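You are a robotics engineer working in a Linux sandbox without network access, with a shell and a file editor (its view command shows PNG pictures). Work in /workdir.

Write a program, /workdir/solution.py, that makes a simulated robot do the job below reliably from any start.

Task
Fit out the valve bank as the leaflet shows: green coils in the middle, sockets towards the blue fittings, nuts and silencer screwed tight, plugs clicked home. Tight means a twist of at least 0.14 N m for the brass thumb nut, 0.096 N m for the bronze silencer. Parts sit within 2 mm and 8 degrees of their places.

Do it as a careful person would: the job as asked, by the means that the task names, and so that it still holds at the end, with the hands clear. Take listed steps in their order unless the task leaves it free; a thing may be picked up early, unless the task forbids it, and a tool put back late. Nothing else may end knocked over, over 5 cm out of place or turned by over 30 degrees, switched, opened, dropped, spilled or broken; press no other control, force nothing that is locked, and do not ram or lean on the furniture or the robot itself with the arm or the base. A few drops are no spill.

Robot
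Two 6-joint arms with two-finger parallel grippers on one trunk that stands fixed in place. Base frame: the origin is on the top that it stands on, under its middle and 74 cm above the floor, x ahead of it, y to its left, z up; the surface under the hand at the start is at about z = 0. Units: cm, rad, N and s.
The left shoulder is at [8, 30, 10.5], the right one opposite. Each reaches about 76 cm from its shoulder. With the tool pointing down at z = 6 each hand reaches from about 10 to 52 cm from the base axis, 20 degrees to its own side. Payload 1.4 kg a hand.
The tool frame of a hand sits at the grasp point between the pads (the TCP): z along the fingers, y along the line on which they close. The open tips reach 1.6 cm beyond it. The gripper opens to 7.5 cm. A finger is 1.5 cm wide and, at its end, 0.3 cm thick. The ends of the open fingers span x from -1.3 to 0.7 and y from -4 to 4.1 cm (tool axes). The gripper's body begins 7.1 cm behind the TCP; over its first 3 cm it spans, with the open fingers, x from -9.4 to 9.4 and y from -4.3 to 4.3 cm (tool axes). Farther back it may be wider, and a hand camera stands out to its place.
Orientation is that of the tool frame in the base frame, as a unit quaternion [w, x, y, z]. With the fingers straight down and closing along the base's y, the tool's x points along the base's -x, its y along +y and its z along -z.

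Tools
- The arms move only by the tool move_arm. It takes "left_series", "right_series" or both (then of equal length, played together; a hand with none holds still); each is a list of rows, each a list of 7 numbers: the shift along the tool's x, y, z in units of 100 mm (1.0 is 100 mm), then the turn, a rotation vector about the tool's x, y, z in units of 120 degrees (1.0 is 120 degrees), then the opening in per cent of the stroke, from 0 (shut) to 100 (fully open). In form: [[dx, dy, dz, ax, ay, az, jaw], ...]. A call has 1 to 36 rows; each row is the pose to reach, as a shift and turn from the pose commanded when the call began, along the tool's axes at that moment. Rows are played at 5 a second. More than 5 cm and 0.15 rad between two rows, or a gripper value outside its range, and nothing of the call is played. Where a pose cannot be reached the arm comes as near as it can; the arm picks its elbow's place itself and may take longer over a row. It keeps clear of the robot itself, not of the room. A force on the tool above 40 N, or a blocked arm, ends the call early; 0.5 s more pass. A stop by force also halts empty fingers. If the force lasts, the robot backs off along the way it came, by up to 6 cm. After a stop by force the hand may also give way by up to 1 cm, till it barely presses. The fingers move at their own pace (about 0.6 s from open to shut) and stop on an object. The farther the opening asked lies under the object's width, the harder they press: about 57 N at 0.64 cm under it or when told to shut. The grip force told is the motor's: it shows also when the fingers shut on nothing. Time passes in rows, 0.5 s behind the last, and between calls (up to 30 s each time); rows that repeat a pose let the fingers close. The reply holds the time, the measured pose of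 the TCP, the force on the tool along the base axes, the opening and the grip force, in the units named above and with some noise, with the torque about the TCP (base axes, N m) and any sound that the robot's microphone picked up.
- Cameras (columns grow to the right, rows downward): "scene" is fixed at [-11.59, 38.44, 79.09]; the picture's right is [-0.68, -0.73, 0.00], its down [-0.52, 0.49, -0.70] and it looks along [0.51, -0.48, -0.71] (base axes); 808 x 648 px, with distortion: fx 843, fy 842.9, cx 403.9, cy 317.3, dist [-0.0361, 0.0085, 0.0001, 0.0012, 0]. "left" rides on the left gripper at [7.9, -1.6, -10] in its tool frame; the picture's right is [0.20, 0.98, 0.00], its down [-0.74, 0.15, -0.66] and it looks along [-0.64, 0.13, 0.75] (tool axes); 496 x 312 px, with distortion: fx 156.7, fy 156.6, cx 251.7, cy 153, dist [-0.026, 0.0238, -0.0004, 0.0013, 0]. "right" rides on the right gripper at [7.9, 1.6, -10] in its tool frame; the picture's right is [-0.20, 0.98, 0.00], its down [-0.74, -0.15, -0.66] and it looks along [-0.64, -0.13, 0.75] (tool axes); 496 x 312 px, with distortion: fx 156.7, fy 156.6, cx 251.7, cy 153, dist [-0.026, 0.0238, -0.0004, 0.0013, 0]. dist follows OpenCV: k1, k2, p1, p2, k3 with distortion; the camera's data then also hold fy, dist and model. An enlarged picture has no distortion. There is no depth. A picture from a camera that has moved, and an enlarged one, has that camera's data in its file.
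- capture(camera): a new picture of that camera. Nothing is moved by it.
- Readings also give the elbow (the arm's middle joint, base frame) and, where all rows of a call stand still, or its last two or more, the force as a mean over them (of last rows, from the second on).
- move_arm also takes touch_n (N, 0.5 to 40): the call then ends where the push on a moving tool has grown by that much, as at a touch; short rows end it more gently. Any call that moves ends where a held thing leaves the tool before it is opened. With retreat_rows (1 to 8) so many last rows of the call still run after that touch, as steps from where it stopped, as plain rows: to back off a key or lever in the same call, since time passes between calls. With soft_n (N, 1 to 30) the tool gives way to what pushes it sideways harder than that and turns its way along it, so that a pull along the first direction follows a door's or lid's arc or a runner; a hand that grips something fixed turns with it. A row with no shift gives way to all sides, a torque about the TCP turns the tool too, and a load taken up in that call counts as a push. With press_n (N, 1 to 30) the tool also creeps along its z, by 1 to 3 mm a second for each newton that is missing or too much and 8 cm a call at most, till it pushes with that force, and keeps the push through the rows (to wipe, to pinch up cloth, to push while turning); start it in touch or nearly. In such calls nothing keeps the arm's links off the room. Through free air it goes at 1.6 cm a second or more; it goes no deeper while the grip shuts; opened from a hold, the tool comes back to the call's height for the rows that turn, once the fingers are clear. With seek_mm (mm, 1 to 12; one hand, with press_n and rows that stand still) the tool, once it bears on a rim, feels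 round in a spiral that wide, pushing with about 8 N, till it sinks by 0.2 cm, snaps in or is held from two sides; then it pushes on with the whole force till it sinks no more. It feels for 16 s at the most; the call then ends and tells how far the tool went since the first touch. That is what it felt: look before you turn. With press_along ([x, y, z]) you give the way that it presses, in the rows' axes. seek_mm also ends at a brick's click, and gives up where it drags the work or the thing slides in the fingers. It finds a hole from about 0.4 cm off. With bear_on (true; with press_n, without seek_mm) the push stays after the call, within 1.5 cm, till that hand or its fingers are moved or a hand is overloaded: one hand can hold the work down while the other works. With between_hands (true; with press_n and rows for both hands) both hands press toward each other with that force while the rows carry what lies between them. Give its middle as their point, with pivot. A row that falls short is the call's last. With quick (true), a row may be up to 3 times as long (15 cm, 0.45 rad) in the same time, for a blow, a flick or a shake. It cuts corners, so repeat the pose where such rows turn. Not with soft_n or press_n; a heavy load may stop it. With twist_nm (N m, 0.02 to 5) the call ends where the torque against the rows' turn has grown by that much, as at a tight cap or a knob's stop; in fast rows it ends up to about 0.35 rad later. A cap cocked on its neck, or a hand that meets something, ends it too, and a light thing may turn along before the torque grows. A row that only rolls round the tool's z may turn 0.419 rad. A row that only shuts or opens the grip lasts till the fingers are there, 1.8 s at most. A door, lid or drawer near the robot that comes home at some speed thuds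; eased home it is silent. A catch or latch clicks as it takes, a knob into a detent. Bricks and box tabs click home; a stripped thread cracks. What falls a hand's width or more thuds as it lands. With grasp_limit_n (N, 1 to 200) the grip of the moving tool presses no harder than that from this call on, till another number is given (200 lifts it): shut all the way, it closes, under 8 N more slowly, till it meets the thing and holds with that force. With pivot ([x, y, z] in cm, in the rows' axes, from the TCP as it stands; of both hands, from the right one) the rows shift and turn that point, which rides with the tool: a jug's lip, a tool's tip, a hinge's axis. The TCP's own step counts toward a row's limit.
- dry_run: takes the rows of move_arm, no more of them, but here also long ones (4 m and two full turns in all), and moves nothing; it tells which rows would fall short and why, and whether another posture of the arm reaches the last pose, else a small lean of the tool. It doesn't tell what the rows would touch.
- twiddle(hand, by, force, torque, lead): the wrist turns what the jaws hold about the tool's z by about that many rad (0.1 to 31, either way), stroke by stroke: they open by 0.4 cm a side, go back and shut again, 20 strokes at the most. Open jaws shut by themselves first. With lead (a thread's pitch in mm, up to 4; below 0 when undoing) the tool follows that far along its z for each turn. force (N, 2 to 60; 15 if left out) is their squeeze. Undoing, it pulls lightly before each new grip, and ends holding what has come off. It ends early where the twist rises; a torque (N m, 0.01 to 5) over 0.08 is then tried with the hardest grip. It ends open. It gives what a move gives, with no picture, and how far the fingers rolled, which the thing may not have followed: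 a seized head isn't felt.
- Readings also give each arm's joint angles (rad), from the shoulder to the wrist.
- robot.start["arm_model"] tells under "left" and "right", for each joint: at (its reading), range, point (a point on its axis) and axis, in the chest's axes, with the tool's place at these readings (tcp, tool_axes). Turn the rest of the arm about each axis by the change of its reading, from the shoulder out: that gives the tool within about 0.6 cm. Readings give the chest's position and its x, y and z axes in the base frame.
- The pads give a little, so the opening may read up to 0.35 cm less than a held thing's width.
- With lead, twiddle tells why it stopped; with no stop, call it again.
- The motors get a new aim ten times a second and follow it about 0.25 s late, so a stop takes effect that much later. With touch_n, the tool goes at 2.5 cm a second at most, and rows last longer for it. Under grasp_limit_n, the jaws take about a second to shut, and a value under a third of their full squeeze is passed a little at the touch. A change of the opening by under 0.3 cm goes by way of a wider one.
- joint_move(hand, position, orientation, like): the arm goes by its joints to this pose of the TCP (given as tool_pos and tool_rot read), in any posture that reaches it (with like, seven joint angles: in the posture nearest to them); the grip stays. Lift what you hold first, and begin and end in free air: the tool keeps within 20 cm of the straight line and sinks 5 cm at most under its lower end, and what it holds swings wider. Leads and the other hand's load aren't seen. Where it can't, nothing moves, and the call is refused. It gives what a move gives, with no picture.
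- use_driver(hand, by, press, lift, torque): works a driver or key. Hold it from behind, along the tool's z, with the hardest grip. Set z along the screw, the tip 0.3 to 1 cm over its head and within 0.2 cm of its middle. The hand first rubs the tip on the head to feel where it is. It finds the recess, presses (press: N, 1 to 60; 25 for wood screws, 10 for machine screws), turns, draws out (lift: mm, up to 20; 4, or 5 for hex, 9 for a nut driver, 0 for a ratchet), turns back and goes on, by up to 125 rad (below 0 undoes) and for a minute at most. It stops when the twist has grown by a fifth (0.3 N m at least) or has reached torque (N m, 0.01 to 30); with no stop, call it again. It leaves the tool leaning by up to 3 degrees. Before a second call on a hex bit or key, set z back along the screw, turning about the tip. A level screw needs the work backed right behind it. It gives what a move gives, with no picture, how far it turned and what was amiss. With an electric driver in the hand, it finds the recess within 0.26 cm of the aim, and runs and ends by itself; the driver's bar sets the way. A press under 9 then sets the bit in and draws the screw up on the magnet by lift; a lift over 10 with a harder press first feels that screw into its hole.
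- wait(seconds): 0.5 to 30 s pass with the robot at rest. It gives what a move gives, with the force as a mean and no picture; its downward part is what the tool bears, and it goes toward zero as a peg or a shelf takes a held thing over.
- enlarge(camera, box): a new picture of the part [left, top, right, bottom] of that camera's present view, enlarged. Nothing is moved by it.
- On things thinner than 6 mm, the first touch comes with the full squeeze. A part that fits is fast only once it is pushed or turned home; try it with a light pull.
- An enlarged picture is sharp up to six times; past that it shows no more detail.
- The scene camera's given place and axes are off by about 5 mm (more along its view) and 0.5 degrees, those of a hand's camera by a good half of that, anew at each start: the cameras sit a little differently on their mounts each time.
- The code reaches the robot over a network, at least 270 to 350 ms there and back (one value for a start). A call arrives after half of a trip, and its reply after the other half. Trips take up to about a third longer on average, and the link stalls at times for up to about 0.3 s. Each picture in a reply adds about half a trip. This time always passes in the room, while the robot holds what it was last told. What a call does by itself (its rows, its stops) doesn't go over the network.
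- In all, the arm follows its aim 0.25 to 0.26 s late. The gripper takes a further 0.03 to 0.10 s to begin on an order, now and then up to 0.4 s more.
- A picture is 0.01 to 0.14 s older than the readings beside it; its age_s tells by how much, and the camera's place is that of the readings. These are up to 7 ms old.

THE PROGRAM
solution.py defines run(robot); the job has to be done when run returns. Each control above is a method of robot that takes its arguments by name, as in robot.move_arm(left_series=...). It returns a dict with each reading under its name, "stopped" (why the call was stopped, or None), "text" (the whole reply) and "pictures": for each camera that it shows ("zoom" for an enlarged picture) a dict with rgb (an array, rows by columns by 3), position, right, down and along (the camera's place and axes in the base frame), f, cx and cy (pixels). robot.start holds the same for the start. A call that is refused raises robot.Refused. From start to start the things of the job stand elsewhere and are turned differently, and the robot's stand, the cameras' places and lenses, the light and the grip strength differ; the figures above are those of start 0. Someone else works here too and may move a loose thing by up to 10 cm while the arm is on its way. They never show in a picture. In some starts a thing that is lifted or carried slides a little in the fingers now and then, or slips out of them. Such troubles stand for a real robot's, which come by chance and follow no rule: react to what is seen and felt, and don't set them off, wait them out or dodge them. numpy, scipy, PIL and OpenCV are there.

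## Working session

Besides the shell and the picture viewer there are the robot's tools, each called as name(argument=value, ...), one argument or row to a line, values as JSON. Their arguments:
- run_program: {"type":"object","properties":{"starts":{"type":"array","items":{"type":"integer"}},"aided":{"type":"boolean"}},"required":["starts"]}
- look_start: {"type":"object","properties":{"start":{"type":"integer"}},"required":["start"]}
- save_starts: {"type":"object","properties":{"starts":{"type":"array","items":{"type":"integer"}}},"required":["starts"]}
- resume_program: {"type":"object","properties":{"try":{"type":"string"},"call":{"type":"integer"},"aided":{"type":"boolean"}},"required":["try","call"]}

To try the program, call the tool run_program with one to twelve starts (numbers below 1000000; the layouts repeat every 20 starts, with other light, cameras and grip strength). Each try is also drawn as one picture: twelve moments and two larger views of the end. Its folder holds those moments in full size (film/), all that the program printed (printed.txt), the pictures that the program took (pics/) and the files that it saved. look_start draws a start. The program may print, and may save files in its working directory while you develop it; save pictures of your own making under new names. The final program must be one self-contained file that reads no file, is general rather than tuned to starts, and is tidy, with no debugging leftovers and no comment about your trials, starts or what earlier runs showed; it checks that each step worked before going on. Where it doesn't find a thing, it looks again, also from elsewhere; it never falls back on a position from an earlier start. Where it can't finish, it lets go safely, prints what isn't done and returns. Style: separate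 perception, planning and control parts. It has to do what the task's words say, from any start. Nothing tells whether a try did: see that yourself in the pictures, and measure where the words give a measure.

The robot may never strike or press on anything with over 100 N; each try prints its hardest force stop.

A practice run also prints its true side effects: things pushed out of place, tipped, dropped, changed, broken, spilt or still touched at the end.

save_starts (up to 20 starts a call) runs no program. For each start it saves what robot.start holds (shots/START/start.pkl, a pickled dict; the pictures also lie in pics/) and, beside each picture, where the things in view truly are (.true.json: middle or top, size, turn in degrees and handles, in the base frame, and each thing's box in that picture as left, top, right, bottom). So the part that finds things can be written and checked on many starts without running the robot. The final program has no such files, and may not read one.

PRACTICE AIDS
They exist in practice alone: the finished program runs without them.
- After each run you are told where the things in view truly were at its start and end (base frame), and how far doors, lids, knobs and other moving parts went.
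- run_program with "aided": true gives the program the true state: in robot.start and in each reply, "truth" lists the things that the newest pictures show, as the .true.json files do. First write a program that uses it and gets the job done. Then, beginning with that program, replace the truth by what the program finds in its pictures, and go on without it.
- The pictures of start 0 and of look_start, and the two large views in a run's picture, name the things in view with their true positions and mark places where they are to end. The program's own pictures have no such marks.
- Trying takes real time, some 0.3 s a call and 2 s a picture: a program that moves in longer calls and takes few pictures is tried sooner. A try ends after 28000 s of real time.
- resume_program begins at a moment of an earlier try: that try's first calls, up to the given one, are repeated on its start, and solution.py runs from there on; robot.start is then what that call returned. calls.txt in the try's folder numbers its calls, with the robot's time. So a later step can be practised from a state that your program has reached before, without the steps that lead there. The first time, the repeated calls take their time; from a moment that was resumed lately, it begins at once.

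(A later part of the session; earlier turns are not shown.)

```bash
cd /workdir/dev; cat p0*.py p1*.py
```

```text
"""Fits out the valve bank: four coils, four thumb nuts, four plugs and the silencer, in the leaflet's order.

The file has five parts: geometry, shapes, perception, planning and control. Lengths are in cm, angles in rad,
and a pose is a 4 x 4 matrix.
"""
import contextlib
import functools
import itertools

import cv2
import numpy as np
from scipy.spatial import ConvexHull
from scipy.spatial.transform import Rotation

cv2.setNumThreads(1)

# ======================================================================================================================
# Geometry
# ======================================================================================================================

DEG = np.pi / 180
X, Y, Z = np.eye(3)


def turn(vector):
    """The rotation matrix of a rotation vector."""
    return cv2.Rodrigues(np.asarray(vector, float))[0]


def turn_vector(rotation):
    return Rotation.from_matrix(rotation).as_rotvec()


def pose(rotation=np.eye(3), place=(0, 0, 0)):
    result = np.eye(4)
    result[:3, :3], result[:3, 3] = rotation, place
    return result


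def shift(x=0.0, y=0.0, z=0.0):
    return pose(place=(x, y, z))


def spin(vector):
    return pose(turn(vector))


def inverse(frame):
    return pose(frame[:3, :3].T, -frame[:3, :3].T @ frame[:3, 3])


def apply(frame, points):
    return np.asarray(points, float) @ frame[:3, :3].T + frame[:3, 3]


def nudge(frame, step):
    """The frame shifted by step[:3] and turned about its own origin by step[3:], both along the outer axes."""
    return pose(turn(step[3:]) @ frame[:3, :3], frame[:3, 3] + step[:3])


def gap(to, start):
    """The step for which nudge(start, step) is `to`."""
    return np.r_[to[:3, 3] - start[:3, 3], turn_vector(to[:3, :3] @ start[:3, :3].T)]


def norm(vector):
    return float(np.linalg.norm(vector))


def unit(vectors):
    return vectors / np.maximum(np.linalg.norm(vectors, axis=-1, keepdims=True), 1e-9)


def angle_between(a, b):
    return float(np.arccos(np.clip(unit(a) @ unit(b), -1, 1)))


def swing(a, b):
    """The smallest rotation that takes direction a to direction b."""
    axis = np.cross(a, b)
    if norm(axis) < 1e-6:
        axis = np.cross(a, X if abs(a[0]) < 0.9 else Y)
    return turn(unit(axis) * angle_between(a, b))


def heading(direction):
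    return float(np.arctan2(direction[1], direction[0]))


def wrap(angle, period=2 * np.pi):
    return (angle + period / 2) % period - period / 2


def plus_minus(limit, step):
    return np.arange(-int(limit / step), int(limit / step) + 1) * step


def spread(places, turns, axes=np.eye(3)):
    """The information matrix of a pose with these standard deviations (cm, degrees) along the given axes."""
    basis = np.kron(np.eye(2), axes)
    return basis @ np.diag(np.r_[np.ones(3) * places, np.ones(3) * turns * DEG] ** -2.0) @ basis.T




def axis_spins(axis, angles):
    """Poses that are turned about one of the coordinate axes (0, 1 or 2), one for each angle."""
    result = np.zeros(np.shape(angles) + (4, 4))
    a, b = (axis + 1) % 3, (axis + 2) % 3
    result[..., axis, axis] = result[..., 3, 3] = 1
    result[..., a, a] = result[..., b, b] = np.cos(angles)
    result[..., b, a], result[..., a, b] = np.sin(angles), -np.sin(angles)
    return result


def carry(frames, points):
    """The points as placed by each of the frames: an array of frames by points by 3."""
    return np.swapaxes(frames[..., :3, :3] @ points.T + frames[..., :3, 3:], -1, -2)
# ======================================================================================================================
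# Shapes
# ======================================================================================================================

class Shape:
    """A rigid thing: convex solids that fill and hide, and the lines on it that a camera sees."""

    def __init__(self, spacing):
        self.spacing = spacing
        self.solids = []    # (corners, planes, colour)
        self.marks = []     # flat patches of another colour: (outline, normal, colour)
        self.limbs = []     # samples of turned surfaces: centre, axis, radius, slope
        self.points, self.tangents = [], []

    def solid(self, corners, colour=None):
        corners = np.asarray(corners, float)
        planes = np.unique(ConvexHull(corners).equations.round(5), axis=0)
        self.solids.append((corners, planes, colour))

    def line(self, start, end, spacing=None):
        start, end = np.asarray(start, float), np.asarray(end, float)
        count = max(2, round(norm(end - start) / (spacing or self.spacing)))
        for fraction in (np.arange(count) + 1.0) / (count + 1):
            self.points.append(start + fraction * (end - start))
            self.tangents.append(unit(end - start))

    def loop(self, corners, spacing=None):
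        for start, end in zip(corners, np.roll(corners, -1, axis=0)):
            self.line(start, end, spacing)

    def circle(self, radius, height, frame=np.eye(4)):
        outline = ring(radius, height, int(np.clip(round(2 * np.pi * radius / self.spacing), 12, 40)))
        self.points.extend(apply(frame, outline))
        self.tangents.extend(unit(np.cross(Z, outline)) @ frame[:3, :3].T)

    def prism(self, lower, upper, colour=None, lines="lower upper sides", spacing=None):
        self.solid(np.vstack([lower, upper]), colour)
        if "lower" in lines:
            self.loop(lower, spacing)
        if "upper" in lines:
            self.loop(upper, spacing)
        if "sides" in lines:
            for start, end in zip(lower, upper):
                self.line(start, end, spacing)

    def turned(self, profile, colour=None, circles=(), frame=np.eye(4)):
        """A convex body of revolution about the frame's z, from its (radius, height) profile."""
        self.solid(apply(frame, np.vstack([ring(radius, height, 14) for radius, height in profile])), colour)
        for index in circles:
            self.circle(*profile[index], frame)
        for (r0, h0), (r1, h1) in zip(profile, profile[1:]):
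            count = int((h1 - h0) / min(self.spacing, 0.2))
            for fraction in (np.arange(count) + 1.0) / (count + 1):
                centre = apply(frame, Z * (h0 + fraction * (h1 - h0)))
                self.limbs.append(np.r_[centre, frame[:3, 2], r0 + fraction * (r1 - r0), (r1 - r0) / (h1 - h0)])

    def mark(self, outline, normal, colour, lines=True):
        self.marks.append((np.asarray(outline, float), np.asarray(normal, float), colour))
        if lines:
            self.loop(outline)

    def spot(self, radius, height, normal, colour):
        self.mark(ring(radius, height, 10), normal, colour, lines=False)
        self.circle(radius, height)

    def finish(self):
        self.points, self.tangents = np.reshape(self.points, (-1, 3)), np.reshape(self.tangents, (-1, 3))
        self.limbs = np.reshape(self.limbs, (-1, 8))
        self.corners = np.vstack([corners for corners, _, _ in self.solids])
        self.planes = np.vstack([planes for _, planes, _ in self.solids])
        self.firsts = np.cumsum([0] + [len(planes) for _, planes, _ in self.solids[:-1]])
        self.middle = (self.corners.min(axis=0) + self.corners.max(axis=0)) / 2
        self.radius = np.linalg.norm(self.corners - self.middle, axis=1).max()
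        return self

    def outline(self, eye):
        """All line samples, with those where the turned surfaces curve away from an eye at this place."""
        centre, axis, radius, slope = self.limbs[:, :3], self.limbs[:, 3:6], self.limbs[:, 6:7], self.limbs[:, 7:]
        along = np.sum((eye - centre) * axis, axis=1, keepdims=True)
        across = eye - centre - along * axis
        cosine = np.clip((radius + slope * along) / np.linalg.norm(across, axis=1, keepdims=True), -1, 1)
        points, tangents = [self.points], [self.tangents]
        for side in (-1, 1):
            out = cosine * unit(across) + side * np.sqrt(1 - cosine ** 2) * np.cross(axis, unit(across))
            points.append(centre + radius * out * (np.abs(cosine) < 1))
            tangents.append(unit(axis + slope * out))
        return np.vstack(points), np.vstack(tangents)

    def hides(self, eye, points, margin=-0.025):
        """Which points lie, for this eye, in or behind the solids grown by the margin."""
        room = (margin - self.planes[:, 3] - self.planes[:, :3] @ eye).astype(np.float32)
        rate = (points - eye).astype(np.float32) @ self.planes[:, :3].T.astype(np.float32)
        reach = room / np.where(np.abs(rate) < 1e-6, np.float32(1e-6), rate)
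        enters = np.maximum.reduceat(np.where(rate <= -1e-6, reach, np.float32(0)), self.firsts, axis=1)
        leaves = np.minimum.reduceat(np.where(rate > -1e-6, reach, np.float32(1)), self.firsts, axis=1)
        return (np.maximum(enters, 0) < np.minimum(leaves, 1)).any(axis=1)

    def patches(self, eye):
        """The convex patches that an eye at this place sees, with their colours, the farthest first."""
        solids = sorted(self.solids, key=lambda solid: -norm(solid[0].mean(axis=0) - eye))
        marks = [(outline, colour) for outline, normal, colour in self.marks if (eye - outline[0]) @ normal > 0]
        return [(corners, colour) for corners, _, colour in solids] + marks

    def distance(self, points):
        """How far points are from the solids, at the least; negative inside."""
        heights = points @ self.planes[:, :3].T + self.planes[:, 3]
        return np.maximum.reduceat(heights, self.firsts, axis=1).min(axis=1)


def ring(radius, height, count):
    angles = np.arange(count) * 2 * np.pi / count
    return np.c_[radius * np.cos(angles), radius * np.sin(angles), np.full(count, float(height))]


def rectangle(x0, x1, y0, y1, z):
    return np.array([[x0, y0, z], [x1, y0, z], [x1, y1, z], [x0, y1, z]], float)


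def square(half, z, x=0.0, y=0.0):
    return rectangle(x - half, x + half, y - half, y + half, z)




MAT, BOARD, PALE, BLACK, GREEN, ORANGE, BRASS, BRONZE, GREY = range(9)

# The site frame lies on the table under the manifold's middle, with x away from the blue fittings.
BOARD_TOP, BLOCK_TOP = 1.5, 3.99
BOARD_EDGES = (-7.5, 18.4, -27.4, 27.4)
STEM_PITCH, STEM_HEIGHT = 5.2, 4.04
STEMS = [shift(1.725, index * STEM_PITCH, BLOCK_TOP) for index in (2, 1, 0, -1)]
PORT = shift(1.70, -10.59, BLOCK_TOP)
RING = shift(12.03, -20.0, BOARD_TOP)
COIL_HEIGHT = 2.98
SOCKET = shift(-3.21, 0, 0.68)
SOCKET_RIM = 1.44


def board_shape():
    """The board with the manifold and the empty holders."""
    shape = Shape(0.25)
    shape.prism(rectangle(*BOARD_EDGES, 0), rectangle(*BOARD_EDGES, BOARD_TOP), BOARD, "upper", 1.0)
    shape.loop(rectangle(-6.99, -5.58, -4.51, 4.51, BOARD_TOP), 0.4)
    frame, block = (-4.61, 4.61, -13.86, 13.86), (-3.75, 3.75, -12.98, 12.98)
    shape.prism(rectangle(*frame, BOARD_TOP), rectangle(*frame, 2.64), PALE, "upper", 0.8)
    shape.prism(rectangle(*block, BOARD_TOP), rectangle(*block, BLOCK_TOP), PALE, "upper", 0.52)
    shape.loop(rectangle(-2.58, -1.37, -12.43, -8.41, BLOCK_TOP))
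    shape.circle(0.507, 0, PORT)
    for stem in STEMS:
        shape.turned([(0.496, 0), (0.496, 2.85)], PALE, [0], stem)
        shape.turned([(0.388, 3.0), (0.388, 3.92), (0.287, STEM_HEIGHT)], BRASS, [2], stem)
        for y in stem[1, 3] + np.array([-1.73, 1.73]):
            foot, ridge = rectangle(-2.09, -0.87, y - 0.18, y + 0.18, BLOCK_TOP), rectangle(-2.09, -0.87, y, y, 4.35)
            shape.prism(foot, ridge, PALE, "")
            for start, end in (foot[:2], foot[2:], foot[::3], (foot[1], ridge[1]), (foot[2], ridge[2])):
                shape.line(start, end)
        fitting = shift(-3.75, stem[1, 3], 3.36) @ spin(-Y * 90 * DEG)
        shape.turned([(0.55, 0), (0.55, 0.96)], PALE, [], fitting)
        shape.turned([(0.5, 0.96), (0.5, 1.35)], PALE, [0, 1], fitting)
        shape.circle(0.31, 1.35, fitting)
    for x, y in itertools.product((-3.0, 3.5), (-19.0, -25.0)):
        shape.prism(square(1.19, BOARD_TOP, x, y), square(1.19, 2.3, x, y), PALE, "upper", 0.4)
        shape.loop(square(0.79, 2.3, x, y), 0.4)
    shape.turned([(1.1, 0), (1.1, 0.8)], PALE, [1], RING)
    shape.circle(0.535, 0.8, RING)
    for x, y in itertools.product((1.0, 12.5), (18.5, 25.0)):
        shape.turned([(0.38, 0), (0.38, 0.4)], PALE, [1], shift(x, y, BOARD_TOP))
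    for y in (-9.0, -3.0, 3.0, 9.0):
        shape.turned([(0.28, 0), (0.28, 0.4)], PALE, [1], shift(12.0, y, BOARD_TOP))
    return shape.finish()


def stems_shape():
    shape = Shape(1.0)
    for stem in STEMS:
        shape.turned([(0.5, 2.7), (0.5, STEM_HEIGHT + 0.1)], BRASS, [], stem)
    return shape.finish()


def coil_shape(colour):
    """A coil, from the foot of its bore, with its socket towards -x."""
    shape = Shape(0.2)
    x, floor = SOCKET[0, 3], 0.5
    shape.prism(rectangle(-1.7, 1.67, -1.48, 1.48, 0), rectangle(-1.7, 1.67, -1.48, 1.48, COIL_HEIGHT), colour)
    foot, brim = rectangle(-4.7, -1.7, -1.48, 1.48, 0), rectangle(-4.7, -1.7, -1.48, 1.48, 1.34)
    rim, pocket = square(1.43, SOCKET_RIM, x), square(0.77, 1.2, x)
    for ends in ([0, 1], [1, 2], [2, 3], [3, 0]):
        shape.solid(np.vstack([level[ends] for level in (foot, brim, rim, pocket, square(0.77, 0, x))]), colour)
    shape.solid(np.vstack([square(0.77, 0, x), square(0.77, floor, x)]), colour)
    for level in (foot, brim, rim, pocket):
        shape.loop(level)
    for corner in (0, 3):
        shape.line(foot[corner], brim[corner])
    shape.spot(0.945, COIL_HEIGHT, Z, GREY)
    shape.spot(0.546, COIL_HEIGHT, Z, BLACK)
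    shape.spot(0.546, 0, -Z, BLACK)
    for side in (-1, 1):
        shape.mark(rectangle(-1.19, 1.19, 1.0, 2.05, side * 1.48)[:, [0, 2, 1]], side * Y, GREY)
    return shape.finish()


def plug_shape():
    shape = Shape(0.16)
    shape.prism(square(1.01, 0.8), square(1.01, 3.3), ORANGE)
    shape.prism(square(0.735, 0.23), square(0.735, 0.8), BLACK, "lower sides")
    shape.prism(square(0.52, 0), square(0.735, 0.23), BLACK, "lower")
    shape.turned([(0.28, 3.3), (0.28, 3.4)], PALE, [1])
    return shape.finish()


def nut_shape():
    shape = Shape(0.16)
    shape.turned([(1.03, 0), (1.08, 0.06), (1.08, 1.15), (0.99, 1.23), (0.76, 1.38)], BRASS, [0, 1, 3, 4])
    shape.circle(0.42, 0)
    return shape.finish()


def silencer_shape():
    shape = Shape(0.16)
    shape.turned([(0.37, 0), (0.48, 0.12), (0.48, 0.8)], BRASS, [0])
    shape.prism(ring(1.04, 0.78, 6), ring(1.04, 1.62, 6), BRASS)
    shape.turned([(0.8, 1.62), (0.8, 3.42), (0.67, 3.6)], BRONZE, [0, 2])
    return shape.finish()


def leaflet_shape():
    """The leaflet, from the middle of its foot; it leans towards +x."""
    shape = Shape(0.8)
    foot = np.array([[0, -21.0, 0], [0, 21.0, 0]])
    face = np.vstack([foot, foot[::-1] + 29.7 * turn(Y * 27 * DEG) @ Z])
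    shape.solid(np.vstack([face, face + 0.2 * X]), PALE)
    shape.loop(face)
    return shape.finish()


def finger_sections(width, side):
    """Three cross sections of a finger in the tool frame, from its tip up."""
    sections = []
    for z, thickness in ((1.587, 0.279), (-1.28, 0.644), (-6.26, 2.41)):
        share = (1.587 - z) / 7.85
        inside = width / 2 + 0.17 * share
        sections.append(rectangle(0.693 + 0.34 * share, -0.604 - 5.9 * share, side * inside, side * (inside + thickness), z))
    return sections


@functools.lru_cache(maxsize=None)
def gripper_shape(width):
    """The fingers at this opening and the body behind them, in the tool frame."""
    shape = Shape(0.2)
    for side in (-1, 1):
        tip, middle, top = finger_sections(width, side)
        shape.prism(tip, middle, BLACK, "sides", 0.25)
        shape.prism(middle, top, BLACK, "sides", 0.3)
        shape.loop(tip, 0.11)
        shape.line(top[0], top[3], 0.3)
    shape.prism(rectangle(-9.4, 1.2, -5.2, 5.2, -6.3), rectangle(-9.4, 1.2, -5.2, 5.2, -10), BLACK, "")
    shape.prism(rectangle(-9.0, -0.6, -3.6, 3.6, -10), rectangle(-13.0, -0.6, -3.6, 3.6, -20), BLACK, "")
    return shape.finish()


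def ground(points):
    """The height of the table, the board or the manifold under these points."""
    x, y = points[..., 0], points[..., 1]
    on_board = (x > BOARD_EDGES[0]) & (x < BOARD_EDGES[1]) & (y > BOARD_EDGES[2]) & (y < BOARD_EDGES[3])
    return np.where((np.abs(x) < 3.75) & (np.abs(y) < 12.98), BLOCK_TOP, np.where(on_board, BOARD_TOP, 0.0))


class Kind:
    """A kind of part.

    `rests` are the directions in its own frame that can point up while it lies on a flat surface, the upright one
    first. It looks the same after 1 / `folds` of a turn about its z. Each of its `holds` is the line along which
    the jaws close, its width there, the point to grip, and the ways in which the fingertips may stand to that
    point: how far past it, and how far towards the camera.
    """

    def __init__(self, name, shape, colours, count, folds, rests, holds):
        self.name, self.shape, self.colours, self.count = name, shape, colours, count
        self.folds, self.rests, self.holds = folds, rests, holds
        self.copies = axis_spins(2, np.arange(folds) * 2 * np.pi / folds)

    def turned_up(self, up, step):
        """The rotations that point this direction of it up, `step` apart round the vertical."""
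        period = 2 * np.pi / self.folds if abs(up[2]) > 0.5 else 2 * np.pi
        return [turn(Z * yaw) @ swing(up, Z) for yaw in np.arange(0, period - 1e-3, step)]

    def attitudes(self):
        """Rotations, evenly spread, of which no two look alike."""
        step = (30 if self.folds == 1 else 18) * DEG
        slants = np.arange(step / 2, np.pi, step)
        return [turn(Z * yaw) @ turn(Y * slant) @ turn(Z * twist) for slant in slants
                for yaw in np.linspace(0, 2 * np.pi, round(2 * np.pi * np.sin(slant) / step), endpoint=False)
                for twist in np.arange(0, 2 * np.pi / self.folds - 1e-3, step)]

    def lean(self, frame):
        """By what angle it is off lying flat."""
        if self.folds > 4:
            return min(abs(angle_between(frame[2, :3], Z) - angle_between(up, Z)) for up in self.rests)
        return min(angle_between((frame @ copy)[2, :3], up) for copy in self.copies for up in self.rests)

    def set_down(self, rotation, place):
        """Its pose when it is lowered to the ground, so turned, with its middle over this place."""
        frame = pose(rotation, np.r_[place[:2], 0] - rotation @ self.shape.middle)
        points = apply(frame, self.shape.corners)
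        return shift(z=np.max(ground(points * 0.9 + 0.1 * np.r_[place[:2], 0]) - points[:, 2])) @ frame


COIL_HOLDS = [(Y, 2.96, (-0.2, 0, 1.9), [(0.9, 0)]), (X, 3.37, (0, 0, 2.6), [(0.8, 0), (0.45, 0)]),
              (Z, 2.98, (0.2, 0, 1.49), [(0.9, 0)])]
BLACK_COIL = Kind("black coil", coil_shape(BLACK), [BLACK], 2, 1, [Z, Y, -Y, -Z, -X], COIL_HOLDS)
GREEN_COIL = Kind("green coil", coil_shape(GREEN), [GREEN], 2, 1, [Z, Y, -Y, -Z, -X], COIL_HOLDS)
PLUG = Kind("plug", plug_shape(), [ORANGE], 4, 4, [Z, X, -Z],
            [(Y, 2.05, (0, 0, 2.4), [(1.0, 0.35), (0.65, 0), (0.35, 0)])])
NUT = Kind("nut", nut_shape(), [BRASS], 4, 24, [Z, X, -Z], [(Y, 2.17, (0, 0, 0.75), [(0.5, 0), (0.3, 0), (0.1, 0)])])
SILENCER = Kind("silencer", silencer_shape(), [BRASS, BRONZE], 1, 24, [Z, unit(Y - 0.07 * Z), -Z],
                [(Y, 1.62, (0, 0, 2.75), [(0.85, 0), (0.5, 0), (0.15, 0)])])
KINDS = [BLACK_COIL, GREEN_COIL, PLUG, NUT, SILENCER]
BOARD_SHAPE, STEMS_SHAPE, LEAFLET_SHAPE = board_shape(), stems_shape(), leaflet_shape()
```

```bash
cd /workdir/dev; cat p2*.py
```

```text
class Picture:
    """An undistorted picture. Its camera frame has x to the right, y down and z along the view."""

    def __init__(self, rgb, focal, centre):
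        self.rgb, self.focal, self.centre = np.asarray(rgb), focal, np.array(centre, float)
        self.size = np.array(self.rgb.shape[1::-1])
        self.smooth = cv2.GaussianBlur(self.rgb.astype(np.float32), (0, 0), 0.7)

    def window(self, place, half, count=64):
        """A small square picture of what lies within `half` cm round a place in the camera frame."""
        middle = self.project(place)
        scale = count * place[2] ** 2 / (2 * half * self.focal * norm(place))
        corner = (count - 1) / 2 - scale * middle
        blurred = cv2.GaussianBlur(self.rgb, (0, 0), max(0.3 / scale, 0.3))
        rgb = cv2.warpAffine(blurred, np.c_[np.eye(2) * scale, corner], (count, count), borderMode=cv2.BORDER_REPLICATE)
        return Picture(rgb, self.focal * scale, self.centre * scale + corner)

    def project(self, points):
        return self.focal * points[..., :2] / np.maximum(points[..., 2:], 0.3) + self.centre

    def rays(self, pixels):
        return np.concatenate([(pixels - self.centre) / self.focal, np.ones_like(pixels[..., :1])], axis=-1)

    def canvas(self, value=0):
        return np.full(self.rgb.shape[:2], value, np.uint8)

    def shows(self, pixels, border=2):
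        return ((pixels > border) & (pixels < self.size - 1 - border)).all(axis=-1)

    def paint(self, canvas, shape, frame, value=None):
        """Draws a shape at this pose in the camera frame, in its colours or all in one value."""
        for corners, colour in shape.patches(inverse(frame)[:3, 3]):
            pixels = self.project(cut_at_lens(apply(frame, corners)))
            if len(pixels) > 2:
                hull = cv2.convexHull(np.round(pixels * 8).astype(np.int32))
                cv2.fillConvexPoly(canvas, hull, colour if value is None else value, shift=3)
        return canvas

    def edge_profiles(self, pixels, normals, reach):
        """The contrast across lines through the pixels, for offsets from -reach to reach along the normals."""
        offsets = np.arange(-reach - 1, reach + 2)[None, :, None]
        colours = 0
        for sideways in (-1.3, 0, 1.3):
            grid = (pixels + sideways * normals[:, ::-1] * (1, -1))[:, None] + offsets * normals[:, None]
            colours = colours + cv2.remap(self.smooth, grid.astype(np.float32), None, cv2.INTER_LINEAR,
                                          borderMode=cv2.BORDER_REPLICATE) / 3
        change = colours[:, 2:] - colours[:, :-2]
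        change -= 0.55 * change.mean(axis=2, keepdims=True)
        level = colours.mean(axis=(1, 2))[:, None]
        return np.linalg.norm(change, axis=2) / (2.0 + 0.035 * level)


def told_camera(data):
    """The pose of a picture's camera in the base frame, as the robot tells it."""
    axes = Rotation.from_matrix(np.array([data["right"], data["down"], data["along"]]).T).as_matrix()
    return pose(axes, data["position"])


def read_picture(reply):
    data = reply["pictures"]["zoom"]
    return Picture(data["rgb"], data["f"], (data["cx"], data["cy"])), told_camera(data)


def cut_at_lens(corners):
    """Points whose hull is the part of a convex solid that lies in front of the camera."""
    ahead = corners[:, 2] > 0.5
    if ahead.all():
        return corners
    front, back = corners[ahead][:, None], corners[~ahead][None]
    cuts = back + (front - back) * ((0.5 - back[..., 2:]) / (front[..., 2:] - back[..., 2:]))
    return np.vstack([corners[ahead], cuts.reshape(-1, 3)])


def hidden(points, hiders):
    """Which points in the camera frame lie behind one of the hiders, each a shape, its pose and a margin."""
    result = np.zeros(len(points), bool)
    for shape, frame, margin in hiders:
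        near = np.linalg.norm(np.cross(unit(points), apply(frame, shape.middle)), axis=1) < shape.radius + 2 * margin
        if near.any():
            into = inverse(frame)
            result[near] |= shape.hides(into[:3, 3], apply(into, points[near]), margin)
    return result


def seen_lines(shape, frame, hiders=()):
    """The line samples of a shape at this pose in the camera frame that nothing hides, in the shape's own frame."""
    eye = inverse(frame)[:3, 3]
    points, tangents = shape.outline(eye)
    places = apply(frame, points)
    seen = (places[:, 2] > 2) & ~shape.hides(eye, points) & ~hidden(places, hiders)
    return points[seen], tangents[seen]


def image_lines(picture, frame, points, tangents):
    """Where line samples fall in a picture: pixels, normals, and which of them it shows well enough."""
    pixels = picture.project(apply(frame, points))
    along = picture.project(apply(frame, points + 0.01 * tangents)) - pixels
    size = picture.focal * 0.01 / np.maximum(apply(frame, points)[:, 2], 0.3)
    usable = picture.shows(pixels) & (np.linalg.norm(along, axis=1) > 0.3 * size)
    return pixels, unit(along)[:, ::-1] * (1, -1), usable


def find_edges(picture, pixels, normals, sigma):
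    """For each line sample the offset to the likeliest edge, and how far that edge can be trusted (0 to 1)."""
    reach = int(2.2 * sigma + 2)
    contrast = picture.edge_profiles(pixels, normals, reach)
    middle = contrast[:, 1:-1]
    peaks = (middle >= contrast[:, :-2]) & (middle > contrast[:, 2:])
    offsets = np.arange(1 - reach, reach)
    merit = peaks * middle / (middle + 2.5) * np.exp(-0.5 * (offsets / (sigma + 0.5)) ** 2)
    rows, best = np.arange(len(pixels)), merit.argmax(axis=1)
    before, peak, after = (contrast[rows, best + step] for step in range(3))
    fine = np.clip(0.5 * (before - after) / np.minimum(before - 2 * peak + after, -1e-6), -0.5, 0.5)
    return offsets[best] + fine, peaks[rows, best] * np.clip((peak - 0.35) / 0.9, 0, 1)


class Fit:
    """A pose found from edges, with the share of the lines that have an edge under them and its information."""

    def __init__(self, frame, support=0.0, count=0, information=np.zeros((6, 6))):
        self.frame, self.support, self.count, self.information = frame, support, count, information


def fit_edges(shape, frame, pictures, prior, information, hiders=(), search=0.3):
    """Refines a pose in the camera frame so that the shape's lines lie on the edges of pictures from one place.

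    The pose is drawn towards `prior` by `information`; `search` is how far off the lines may be at first (cm).
    """
    result = Fit(frame)
    for stage, share in enumerate((1, 0.7, 0.5, 0.3, 0.2, 0.1, 0.05, 0)):
        if stage % 3 == 0:
            points, tangents = seen_lines(shape, frame, hiders)
        if len(points) < 8:
            return Fit(frame)
        distance = np.median(apply(frame, points)[:, 2])
        matches = []
        for picture in pictures:
            pixels, normals, usable = image_lines(picture, frame, points, tangents)
            if usable.any():
                sigma = float(np.clip(share * search * picture.focal / distance, 0.9, 16))
                offsets, trust = find_edges(picture, pixels[usable], normals[usable], sigma)
                edges = pixels[usable] + offsets[:, None] * normals[usable]
                matches.append((picture, points[usable], edges, normals[usable], trust, sigma))
        if not matches:
            return Fit(frame)
        for _ in range(3):
            normal, pull, hits = np.zeros((6, 6)), np.zeros(6), []
            for picture, where, edges, normals, trust, sigma in matches:
                place = apply(frame, where)
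                misses = np.sum((edges - picture.project(place)) * normals, axis=1)
                slopes = np.c_[normals, -np.sum(normals * place[:, :2], axis=1) / place[:, 2]]
                slopes *= picture.focal / place[:, 2:]
                slopes = np.c_[slopes, np.cross(place - frame[:3, 3], slopes)]
                weights = trust / (1 + (misses / (0.75 * sigma)) ** 2) ** 2 / (1.0 + sigma) ** 2
                normal += slopes.T @ (slopes * weights[:, None])
                pull += slopes.T @ (weights * misses)
                hits.append(trust * np.exp(-0.5 * (misses / 0.9) ** 2))
            frame = nudge(frame, np.linalg.solve(normal + information, pull + information @ gap(prior, frame)))
        hits = np.concatenate(hits)
        result = Fit(frame, float(hits.mean()), len(hits), normal)
    return result


def search_edges(shape, frame, picture, hiders, turn_range):
    """A few poses near `frame` whose lines lie on many edges, for a camera that may point this far elsewhere."""
    points, tangents = seen_lines(shape, frame, hiders)
    _, normals, usable = image_lines(picture, frame, points, tangents)
    if usable.sum() < 20:
        return []
    keep = np.flatnonzero(usable)[::1 + usable.sum() // 350]
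    place, bins = apply(frame, points[keep]), np.round(np.arctan2(*normals[keep].T[::-1]) / np.pi * 8).astype(int) % 8
    across, down = (cv2.Sobel(picture.smooth, -1, *order) / 4 for order in ((1, 0), (0, 1)))
    level = 2.0 + 0.035 * picture.smooth.mean(axis=2)
    maps = np.array([np.linalg.norm(np.cos(a) * across + np.sin(a) * down, axis=2) / level
                     for a in np.arange(8) * np.pi / 8], np.float32)
    maps = np.clip(maps - 0.5 * np.roll(maps, 4, axis=0) - 0.7, 0, 2)
    maps = np.array([cv2.GaussianBlur(one, (0, 0), 1.0) - cv2.GaussianBlur(one, (0, 0), 6) for one in maps])
    maps[:, [0, -1]], maps[:, :, [0, -1]] = 0, 0
    steps, centre, found = plus_minus(turn_range, 1.6 / picture.focal), np.median(place, axis=0), []
    pans = Rotation.from_rotvec([(a, b, 0) for a in steps for b in steps]).as_matrix().astype(np.float32)
    for roll in plus_minus(0.65 * turn_range, 1.5 * DEG):
        for scale in plus_minus(0.5 * turn_range, 0.03):
            change = pose(turn(unit(centre) * roll), centre * scale)
            moved = np.swapaxes(pans @ apply(change, place).T.astype(np.float32), 1, 2)
            pixels = np.clip(picture.project(moved) + 0.5, 0, picture.size - 1).astype(int)
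            scores = maps[bins, pixels[..., 1], pixels[..., 0]].mean(axis=1)
            found.append((scores.max(), pose(pans[scores.argmax()]) @ change @ frame))
    return [frame for _, frame in sorted(found, key=lambda one: -one[0])[:6]]
```

```bash
cd /workdir/dev; cat p3*.py p4*.py
```

```text
# Each material's log red/green, log blue/green and log brightness, measured from the board's, with their spreads.
TINTS = [(MAT, (-0.55, 0.10, -0.50), (0.07, 0.045, 0.35)), (BOARD, (0.02, -0.02, -0.10), (0.045, 0.045, 0.30)),
         (PALE, (-0.07, 0.15, 0.00), (0.04, 0.05, 0.33)), (BLACK, (-0.06, 0.17, -1.60), (0.08, 0.12, 0.42)),
         (GREEN, (-0.72, -0.29, -0.90), (0.17, 0.07, 0.35)), (GREEN, (-1.15, -0.46, -1.80), (0.28, 0.12, 0.50)),
         (ORANGE, (0.51, -0.78, -0.60), (0.06, 0.22, 0.30)), (ORANGE, (0.37, -0.36, -0.25), (0.06, 0.12, 0.25)),
         (BRASS, (0.15, -0.62, -0.55), (0.05, 0.15, 0.33)), (BRASS, (-0.08, -0.55, -0.90), (0.10, 0.12, 0.30)),
         (BRASS, (0.07, -0.36, -0.05), (0.04, 0.08, 0.20)), (BRONZE, (0.21, -0.36, -0.78), (0.04, 0.06, 0.27)),
         (BRASS, (0.21, -0.85, -2.10), (0.05, 0.22, 0.40)), (ORANGE, (0.60, -1.00, -1.95), (0.07, 0.35, 0.30)),
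         (ORANGE, (0.24, -0.05, -0.20), (0.04, 0.08, 0.35))]
EDGE_WORTH = 0.3    # a line on an edge counts like a strip of matching colour this wide


def materials(rgb, white):
    """For each material the chance that a pixel shows it, given the board's colour in this camera."""
    red, green, blue = np.moveaxis(np.log((rgb + np.float32(4)) / np.float32(white + 4)), -1, 0)
    features = red - green, blue - green, (red + green + blue) / 3
    odds = np.zeros((GREY + 1,) + red.shape, np.float32)
    for material, centres, spreads in TINTS:
        distance = sum(((feature - centre) / width) ** 2 for feature, centre, width in zip(features, centres, spreads))
        odds[material] += (1 + distance / 5) ** -4 * float(np.prod(spreads) ** -0.5)
    return odds / (odds.sum(axis=0) + 0.02)


class Part:
    """A part with its pose in the site frame, and how well a picture bears that pose out.

    `score` is how much of the picture it explains, `support` the share of its lines that lie on edges, and `match`
    how well the colours agree, from -1 to 1.
    """

    def __init__(self, kind, frame, score=0.0, support=0.0, match=0.0):
        self.kind, self.frame, self.score, self.support, self.match = kind, frame, score, support, match

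    @property
    def sure(self):
        """Whether the picture alone is proof of it."""
        return self.support > max(0.4, 1.05 - self.match)

    @property
    def likely(self):
        """Whether the picture is proof enough where such a part is expected."""
        return self.support > max(0.33, 0.55 - 0.5 * self.match)

    @property
    def middle(self):
        return apply(self.frame, self.kind.shape.middle)


class Closeup:
    """An enlarged picture of a place where a part seems to lie, and the search for that part's pose in it."""

    def __init__(self, picture, camera, white, place, half, hiders):
        self.picture, self.camera, self.into, self.hiders = picture, camera, inverse(camera), hiders
        self.place = place
        self.window = picture.window(apply(self.into, place), half)
        rays = self.window.rays(np.indices(self.window.size).T.reshape(-1, 2).astype(float))
        self.clear = picture.shows(picture.project(rays), 0) & ~hidden(rays * self.depths(rays)[:, None], hiders)
        self.clear = self.clear.reshape(self.window.size)
        chances = materials(self.window.rgb, white)
        chances[[BRASS, BRONZE]] += 0.5 * chances[[BRONZE, BRASS]]
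        chances[GREY] = chances[PALE] + 0.7 * chances[BLACK] + 0.5 * chances[BOARD]
        chances[BLACK] += 0.3 * chances[PALE]
        chances[PALE] += 0.5 * chances[BOARD]
        self.gains = (2 * chances - 1) * self.clear
        self.pixel_area = (apply(self.into, place)[2] / self.window.focal) ** 2

    def depths(self, rays):
        """How far along each ray something must be, at the most, to hide the part."""
        sinking = np.maximum(-rays @ self.camera[2, :3], 0.05)
        return np.minimum(apply(self.into, self.place)[2], (self.camera[2, 3] - ground(self.place) - 0.3) / sinking)

    def belief(self, part):
        """How firmly a fit is held to this pose, and how likely such a pose is."""
        if part.kind.lean(part.frame) > 5 * DEG:
            return spread((0.6, 0.6, 0.4), 15, self.into[:3, :3]), 0.9
        return spread((0.6, 0.6, 0.1), (0.6, 0.6, 15), self.into[:3, :3]), 0.93 if part.frame[2, 2] < -0.5 else 1.0

    def render(self, kind, frame):
        return self.window.paint(self.window.canvas(255), kind.shape, self.into @ frame)

    def lay(self, kind, rotation, point):
        """The pose on the ground, so turned, in which the part's middle is in line with this point."""
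        eye, place = self.camera[:3, 3], point
        for _ in range(2):
            height = apply(kind.set_down(rotation, place), kind.shape.middle)[2]
            place = eye + (point - eye) * (height - eye[2]) / (point[2] - eye[2])
        return pose(rotation, place - rotation @ kind.shape.middle)

    def slide(self, kind, rotation, point):
        """The part, so turned, at the place near this point where its colours match best."""
        frame = self.lay(kind, rotation, point)
        image, reach = self.render(kind, frame), 10
        scores = sum(cv2.matchTemplate(np.pad(self.gains[colour], reach), np.float32(image == colour), cv2.TM_CCORR)
                     for colour in np.unique(image)[:-1]) + np.zeros((2 * reach + 1,) * 2)
        middle = apply(self.into @ frame, kind.shape.middle)
        offset = np.array(np.unravel_index(scores.argmax(), scores.shape))[::-1] - reach
        point = apply(self.camera, middle + np.r_[offset * middle[2] / self.window.focal, 0])
        return Part(kind, self.lay(kind, rotation, point), scores.max() * self.pixel_area)

    def tilt(self, part):
        """The part turned, in any direction, for as long as its colours match better."""
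        for step in (20 * DEG, 20 * DEG, 10 * DEG, 10 * DEG):
            trials = [self.slide(part.kind, turn(axis * step) @ part.frame[:3, :3], part.middle)
                      for axis in (X, -X, Y, -Y, Z, -Z)]
            part = max([part] + trials, key=lambda trial: trial.score)
        return part

    def refine(self, part):
        """The part fitted to the picture's edges, and judged by these and by its colours."""
        kind, start, (belief, likelihood) = part.kind, self.into @ part.frame, self.belief(part)
        fit = fit_edges(kind.shape, start, [self.picture], start, belief, self.hiders, 0.2)
        frame = self.camera @ fit.frame
        image = self.render(kind, frame)
        body = image < 255
        gain = np.take_along_axis(self.gains, np.where(body, image, 0)[None], axis=0)[0][body].sum()
        shown = max((body & self.clear).sum(), 1)
        around = (cv2.dilate(np.uint8(body), np.ones((7, 7))) > 0) & ~body
        spill = np.mean(self.gains[kind.colours[0]][around] > 0) if around.any() else 1
        score = gain * self.pixel_area + EDGE_WORTH * (fit.support - 0.35) * fit.count * kind.shape.spacing
        match = gain / max(shown, 0.7 * body.sum()) - 2 * max(spill - 0.3, 0)
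        return Part(kind, frame, score * likelihood, fit.support * min(2 * shown / max(body.sum(), 1), 1), match)

    def best(self, leads):
        return max(map(self.refine, leads), key=lambda part: part.score, default=None)

    def recognise(self, kinds, expected=None):
        """The part of one of these kinds that explains the picture best: lying flat if it can, else turned any way."""
        leads = []
        for kind, up in ((kind, up) for kind in kinds for up in kind.rests):
            trials = ranked(self.slide(kind, rotation, self.place) for rotation in kind.turned_up(up, 15 * DEG))
            leads += distinct(trials, 3)
        leads = [lead for lead in ranked(leads) if lead.score >= 0.6 * max(one.score for one in leads)][:6]
        if not leads:
            return Part(kinds[0], shift(*self.place))
        tilted = [part for part in ranked(map(self.tilt, leads[:4])) if part.kind.lean(part.frame) > 5 * DEG]
        found = self.best(variants(leads + distinct(tilted, 3)) + ([expected] if expected else []))
        if found.support > 0.66 or found.match < 0.2:
            return found
        trials = ranked(self.slide(found.kind, rotation, found.middle) for rotation in found.kind.attitudes)
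        found = ranked([found, self.best(variants(distinct(trials[:120], 20, 20 * DEG)))])[0]
        for _ in range(2):
            turned = [turn(axis * 10 * DEG) @ found.frame[:3, :3] for axis in (X, -X, Y, -Y, Z, -Z)]
            found = ranked([found, self.best(self.slide(found.kind, one, found.middle) for one in turned)])[0]
        return found


def ranked(parts):
    return sorted(parts, key=lambda part: -part.score)


def distinct(parts, count, angle=35 * DEG):
    """The first few of these parts that are not turned much like one before them."""
    kept = []
    for part in parts:
        turns = (part.frame @ part.kind.copies)[:, :3, :3]
        if all(np.sum(turns * other.frame[:3, :3], axis=(1, 2)).max() < 1 + 2 * np.cos(angle) for other in kept):
            kept.append(part)
    return kept[:count]


def variants(parts):
    """These parts, with each way in which a silencer's hexagon can stand."""
    return [Part(part.kind, part.frame @ spin(Z * yaw * DEG)) for part in parts
            for yaw in ((0, 15, 30, 45) if part.kind is SILENCER else (0,))]


class HeldCloseup(Closeup):
    """A closeup of a part between the jaws. Poses are in the tool frame, where the pads leave it one way to turn."""

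    def depths(self, rays):
        return np.full(len(rays), apply(self.into, self.place)[2] - 0.5)

    def lay(self, kind, rotation, point):
        return pose(rotation, point - rotation @ kind.shape.middle)

    def belief(self, part):
        return spread((0.4, 0.3, 0.4), (2, 10, 2), self.into[:3, :3]), 1.0

    def recognise(self, kinds, expected=None):
        kind, rotation = expected.kind, expected.frame[:3, :3]
        found = self.best(variants([expected, self.slide(kind, rotation, expected.middle)]))
        if found.support > 0.62 and found.likely:
            return found
        trials = [self.slide(kind, turn(Y * angle) @ rotation, expected.middle) for angle in np.arange(0, 360, 12) * DEG]
        other = self.best(variants(distinct(ranked(trials), 5, 20 * DEG)))
        return other if other.score > found.score + 0.2 * abs(found.score) or not found.likely else found


class SeatCloseup(Closeup):
    """A closeup of a part on a stem or in a socket, which leaves it free to stand higher than its seat."""

    def belief(self, part):
        return spread((0.06, 0.06, 0.4), (2, 2, 6), self.into[:3, :3]), 1.0

    def recognise(self, kinds, expected=None):
        return self.best(variants(Part(expected.kind, expected.frame @ shift(z=height)) for height in (0, 0.25, 0.5, 0.8)))


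def find_board(picture, camera):
    """The site frame in the base frame, from the board's outline on the mat, and how well that outline matched."""
    cell, half = 0.5, np.array([22.0, 36.0])
    middle = np.array([(BOARD_EDGES[0] + BOARD_EDGES[1]) / 2, 0, 0])

    def plane(xs, ys):
        return np.stack([*np.meshgrid(xs, ys, indexing="ij"), np.full((len(xs), len(ys)), BOARD_TOP)], axis=-1)

    points = plane(np.arange(-5, 75, cell), np.arange(-65, 65, cell))
    pixels = picture.project(apply(inverse(camera), points))
    red, green, blue = np.moveaxis(cv2.remap(picture.smooth, np.float32(pixels), None, cv2.INTER_LINEAR) + 4, -1, 0)
    mat = (red < 0.75 * green) & (blue < 1.15 * green) & (blue > 0.75 * green)
    wood = (red > 0.95 * green) & (blue < 0.85 * red) & (green > 80)
    found = []
    for yaw in np.arange(-30, 30.1, 1.5) * DEG:
        local = plane(*(np.arange(-one, one + 0.1, cell) for one in half)) @ turn(Z * yaw) + middle
        outside = np.max(np.abs(local - middle)[..., :2] - (BOARD_EDGES[1] - middle[0], BOARD_EDGES[3]), axis=-1)
        inner, outer = (outside < 0) & (outside > -3), (outside > 0) & (outside < 3)
        scores = cv2.matchTemplate(np.float32(wood) - mat, np.float32(inner) - outer, cv2.TM_CCORR) / (inner | outer).sum()
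        corner = np.unravel_index(scores.argmax(), scores.shape)
        found.append((float(scores.max()), pose(turn(Z * yaw), np.r_[points[corner][:2] + half, 0]) @ shift(*-middle)))
    score, frame = max(found, key=lambda one: one[0])
    return frame, score


WRIST_POINTS = np.array([(x, y, z) for x in (-9.5, -5, 4) for y in (-3.3, 3.3) for z in (-3.3, 3.3)])
CAMERA_POINTS = np.array([(x - 0.2 * y, y, z) for x, z in ((4, -8), (7.8, -8.8), (10.5, -9.2), (10.5, -12.5))
                          for y in (-0.6, 1.6, 3.8)])      # of the right hand; the left one's are mirrored


class Linkage:
    """An arm as its readings have it: a swivel, three pitch joints, a side tilt and a roll."""

    AXES = (2, 1, 1, 1, 0, 2)

    def __init__(self, start, side):
        model, used = start["arm_model"][side], [0, 1, 3, 4, 5, 6]
        chest = pose(np.array(start["chest axes"]).T, start["chest position"])
        points, axes = apply(chest, model["point"])[used], np.array(model["axis"])[used] @ chest[:3, :3].T
        tool = chest @ pose(Rotation.from_matrix(np.array(model["tool_axes"]).T).as_matrix(), model["tcp"])
        wrist = points[5] + axes[5] * ((points[4] - points[5]) @ axes[5])
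        self.foot = np.r_[points[0, :2], points[1, 2]]
        self.lengths = np.linalg.norm(np.diff([self.foot, *points[1:4], wrist], axis=0), axis=1)
        self.tip = -apply(inverse(tool), wrist)
        self.links = [shift(self.lengths[0]), *(shift(z=length) for length in self.lengths[1:]), shift(), shift(*self.tip)]
        here = self.solve(tool)
        signs = np.sign([axis @ frame[:3, own] for axis, frame, own in zip(axes, self.frames(here), self.AXES)])
        travel = np.array(model["range"])[used] - np.array(model["at"])[used, None]
        self.low, self.high = np.sort(here[:, None] + signs[:, None] * travel).T

    def frames(self, joints):
        """The frame behind each joint, and then the tool's."""
        frame, result = shift(*self.foot), []
        for index, (axis, link) in enumerate(zip(self.AXES, self.links)):
            result.append(frame @ axis_spins(axis, joints[..., index]))
            frame = result[-1] @ link
        return result + [frame]

    def tool(self, joints):
        return self.frames(joints)[-1]

    def solve(self, tools):
        """The joint angles for tool poses. Out of reach, the elbow comes out straight or folded, beyond its range."""
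        offset, upper, fore, hand = self.lengths
        wrist = tools[..., :3, 3] - tools[..., :3, :3] @ self.tip - self.foot
        swivel = np.arctan2(wrist[..., 1], wrist[..., 0])
        axes = axis_spins(2, -swivel) @ tools
        pitch = np.arctan2(axes[..., 0, 2], axes[..., 2, 2]) % (2 * np.pi)
        out = np.hypot(wrist[..., 0], wrist[..., 1]) - offset - hand * np.sin(pitch)
        up = wrist[..., 2] - hand * np.cos(pitch)
        elbow = np.arccos(np.clip((out ** 2 + up ** 2 - upper ** 2 - fore ** 2) / (2 * upper * fore), -1, 1))
        shoulder = np.arctan2(out, up) - np.arctan2(fore * np.sin(elbow), upper + fore * np.cos(elbow))
        return np.stack([swivel, shoulder, elbow, pitch - shoulder - elbow, -np.arcsin(np.clip(axes[..., 1, 2], -1, 1)),
                         np.arctan2(axes[..., 1, 0], axes[..., 1, 1])], axis=-1)

    def room(self, joints):
        """How far the joint that is nearest to an end of its range is from it."""
        return np.minimum(joints - self.low, self.high - joints).min(axis=-1)

    def hand(self, tools, joints, points):
        """These points of the tool, and those of its camera and its wrist, at each of the tool poses."""
        wrists = tools @ shift(*-self.tip) @ axis_spins(2, -joints[:, 5])
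        points = np.vstack([points, CAMERA_POINTS * (1, -np.sign(self.foot[1]), 1)])
        return np.concatenate([carry(tools, points), carry(wrists, WRIST_POINTS)], axis=1)

    def clearance(self, joints, points):
        """How far the hand stays from the robot's own feet, upper arms and trunk."""
        _, shoulder, *_, tools = self.frames(joints)
        points = self.hand(tools, joints, points)
        x, y, z = np.moveaxis(points, -1, 0)
        ahead, aside = np.abs(x - self.foot[0]), np.abs(np.abs(y) - abs(self.foot[1]))
        feet = np.maximum(np.maximum(ahead - 3.8, aside - 10.8), z - 6.3)
        columns = np.hypot(np.hypot(ahead, aside), np.maximum(z - 10, 0) * (y * self.foot[1] > 0)) - 6
        out, across, up = np.moveaxis((points - shoulder[:, None, :3, 3]) @ shoulder[:, :3, :3], -1, 0)
        upper_arm = np.hypot(np.hypot(out + 0.11 * up, across), np.minimum(up, 0)) - 4.7
        return np.min([feet, columns, upper_arm, np.hypot(x - 1.5, y) - 4.5], axis=(0, 2))


class Calibration:
    """Where an arm's tool truly is in the site frame, learnt from what its camera sees of the board.

    The unknowns are, for each joint, its offset, its sag under gravity and its backlash; then the error of the
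    arm's foot and that of the tool. What they leave unexplained in the newest sight holds for postures near it.
    """

    DOUBT = np.r_[np.repeat([2.5, 0.8, 0.2], 6) * DEG, 4.0, 4.0, 0.4, np.array([0.5, 0.5, 1.5]) * DEG,
                  np.repeat([0.12, 0.4 * DEG], 3)]
    LEVERS = np.array([40, 40, 30, 10, 8, 4])
    SCATTER = np.linalg.inv(spread(0.05, 0.15))

    def __init__(self, linkage, base):
        self.linkage, self.base = linkage, base
        self.values, self.covariance = np.zeros(30), np.diag(self.DOUBT ** 2)
        self.newest, self.leftover = np.zeros(6), np.zeros(6)

    @property
    def stand(self):
        """The base frame in the site frame."""
        return nudge(self.base, self.values[18:24])

    def bends(self, joints, values):
        frames = self.linkage.frames(joints)
        weight = carry(frames[-1], np.array([[-4.0, 0, -9.0]]))[..., 0, :]
        levers = np.stack([np.cross(frame[..., :3, axis], weight - frame[..., :3, 3])[..., 2]
                           for frame, axis in zip(frames, Linkage.AXES)], axis=-1)
        return values[..., :6] + values[..., 6:12] * levers / self.LEVERS + values[..., 12:18] * np.tanh(levers)

    def predict(self, joints, values):
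        """The tool pose for each set of values."""
        tools = self.linkage.tool(joints + self.bends(joints, values))
        return np.array([nudge(self.base, one[18:24]) @ tool @ nudge(np.eye(4), one[24:])
                         for tool, one in zip(tools, values)])

    def slopes(self, joints):
        tools = self.predict(joints, self.values + 1e-4 * np.vstack([np.zeros(30), np.eye(30)]))
        return tools[0], np.array([gap(tool, tools[0]) for tool in tools[1:]]).T / 1e-4

    def tool(self, joints):
        nearness = np.exp(-np.sum((joints - self.newest) ** 2) / 0.3)
        return nudge(self.predict(joints, self.values[None])[0], nearness * self.leftover)

    def doubt(self, joints):
        """The covariance of the tool's pose."""
        slopes = self.slopes(joints)[1]
        return slopes @ self.covariance @ slopes.T + self.SCATTER

    def learn(self, joints, tool, information):
        """Takes in a measured tool pose."""
        weight = information @ np.linalg.inv(np.eye(6) + self.SCATTER @ information)
        before, trust = self.values, np.linalg.inv(self.covariance)
        for _ in range(3):
            expected, slopes = self.slopes(joints)
            self.covariance = np.linalg.inv(trust + slopes.T @ weight @ slopes)
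            pull = slopes.T @ weight @ gap(tool, expected) + trust @ (before - self.values)
            self.values = self.values + self.covariance @ pull
        self.newest = joints
        self.leftover = self.SCATTER @ weight @ gap(tool, self.predict(joints, self.values[None])[0])

    def rough_joints(self, tools):
        """The joint readings for many true tool poses, good enough for planning."""
        joints = self.linkage.solve(inverse(self.stand) @ tools @ inverse(nudge(np.eye(4), self.values[24:])))
        return joints - self.bends(joints, self.values)

    def rough_tools(self, joints):
        tools = self.linkage.tool(joints + self.bends(joints, self.values))
        return self.stand @ tools @ nudge(np.eye(4), self.values[24:])

    def room(self, joints):
        """How far the joints are from their stops, as they are read and as they truly stand, and the elbow from straight."""
        linkage, true = self.linkage, self.linkage.tool(joints)
        true[..., :3, :3] = self.stand[:3, :3].T @ self.rough_tools(joints)[..., :3, :3]
        return np.min([linkage.room(joints), linkage.room(linkage.solve(true)) + 0.05, joints[..., 2] - 0.3], axis=0)

    def joints(self, tool):
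        aim = tool
        for _ in range(3):
            aim = nudge(aim, gap(tool, self.tool(self.rough_joints(aim))))
        return self.rough_joints(aim)
```

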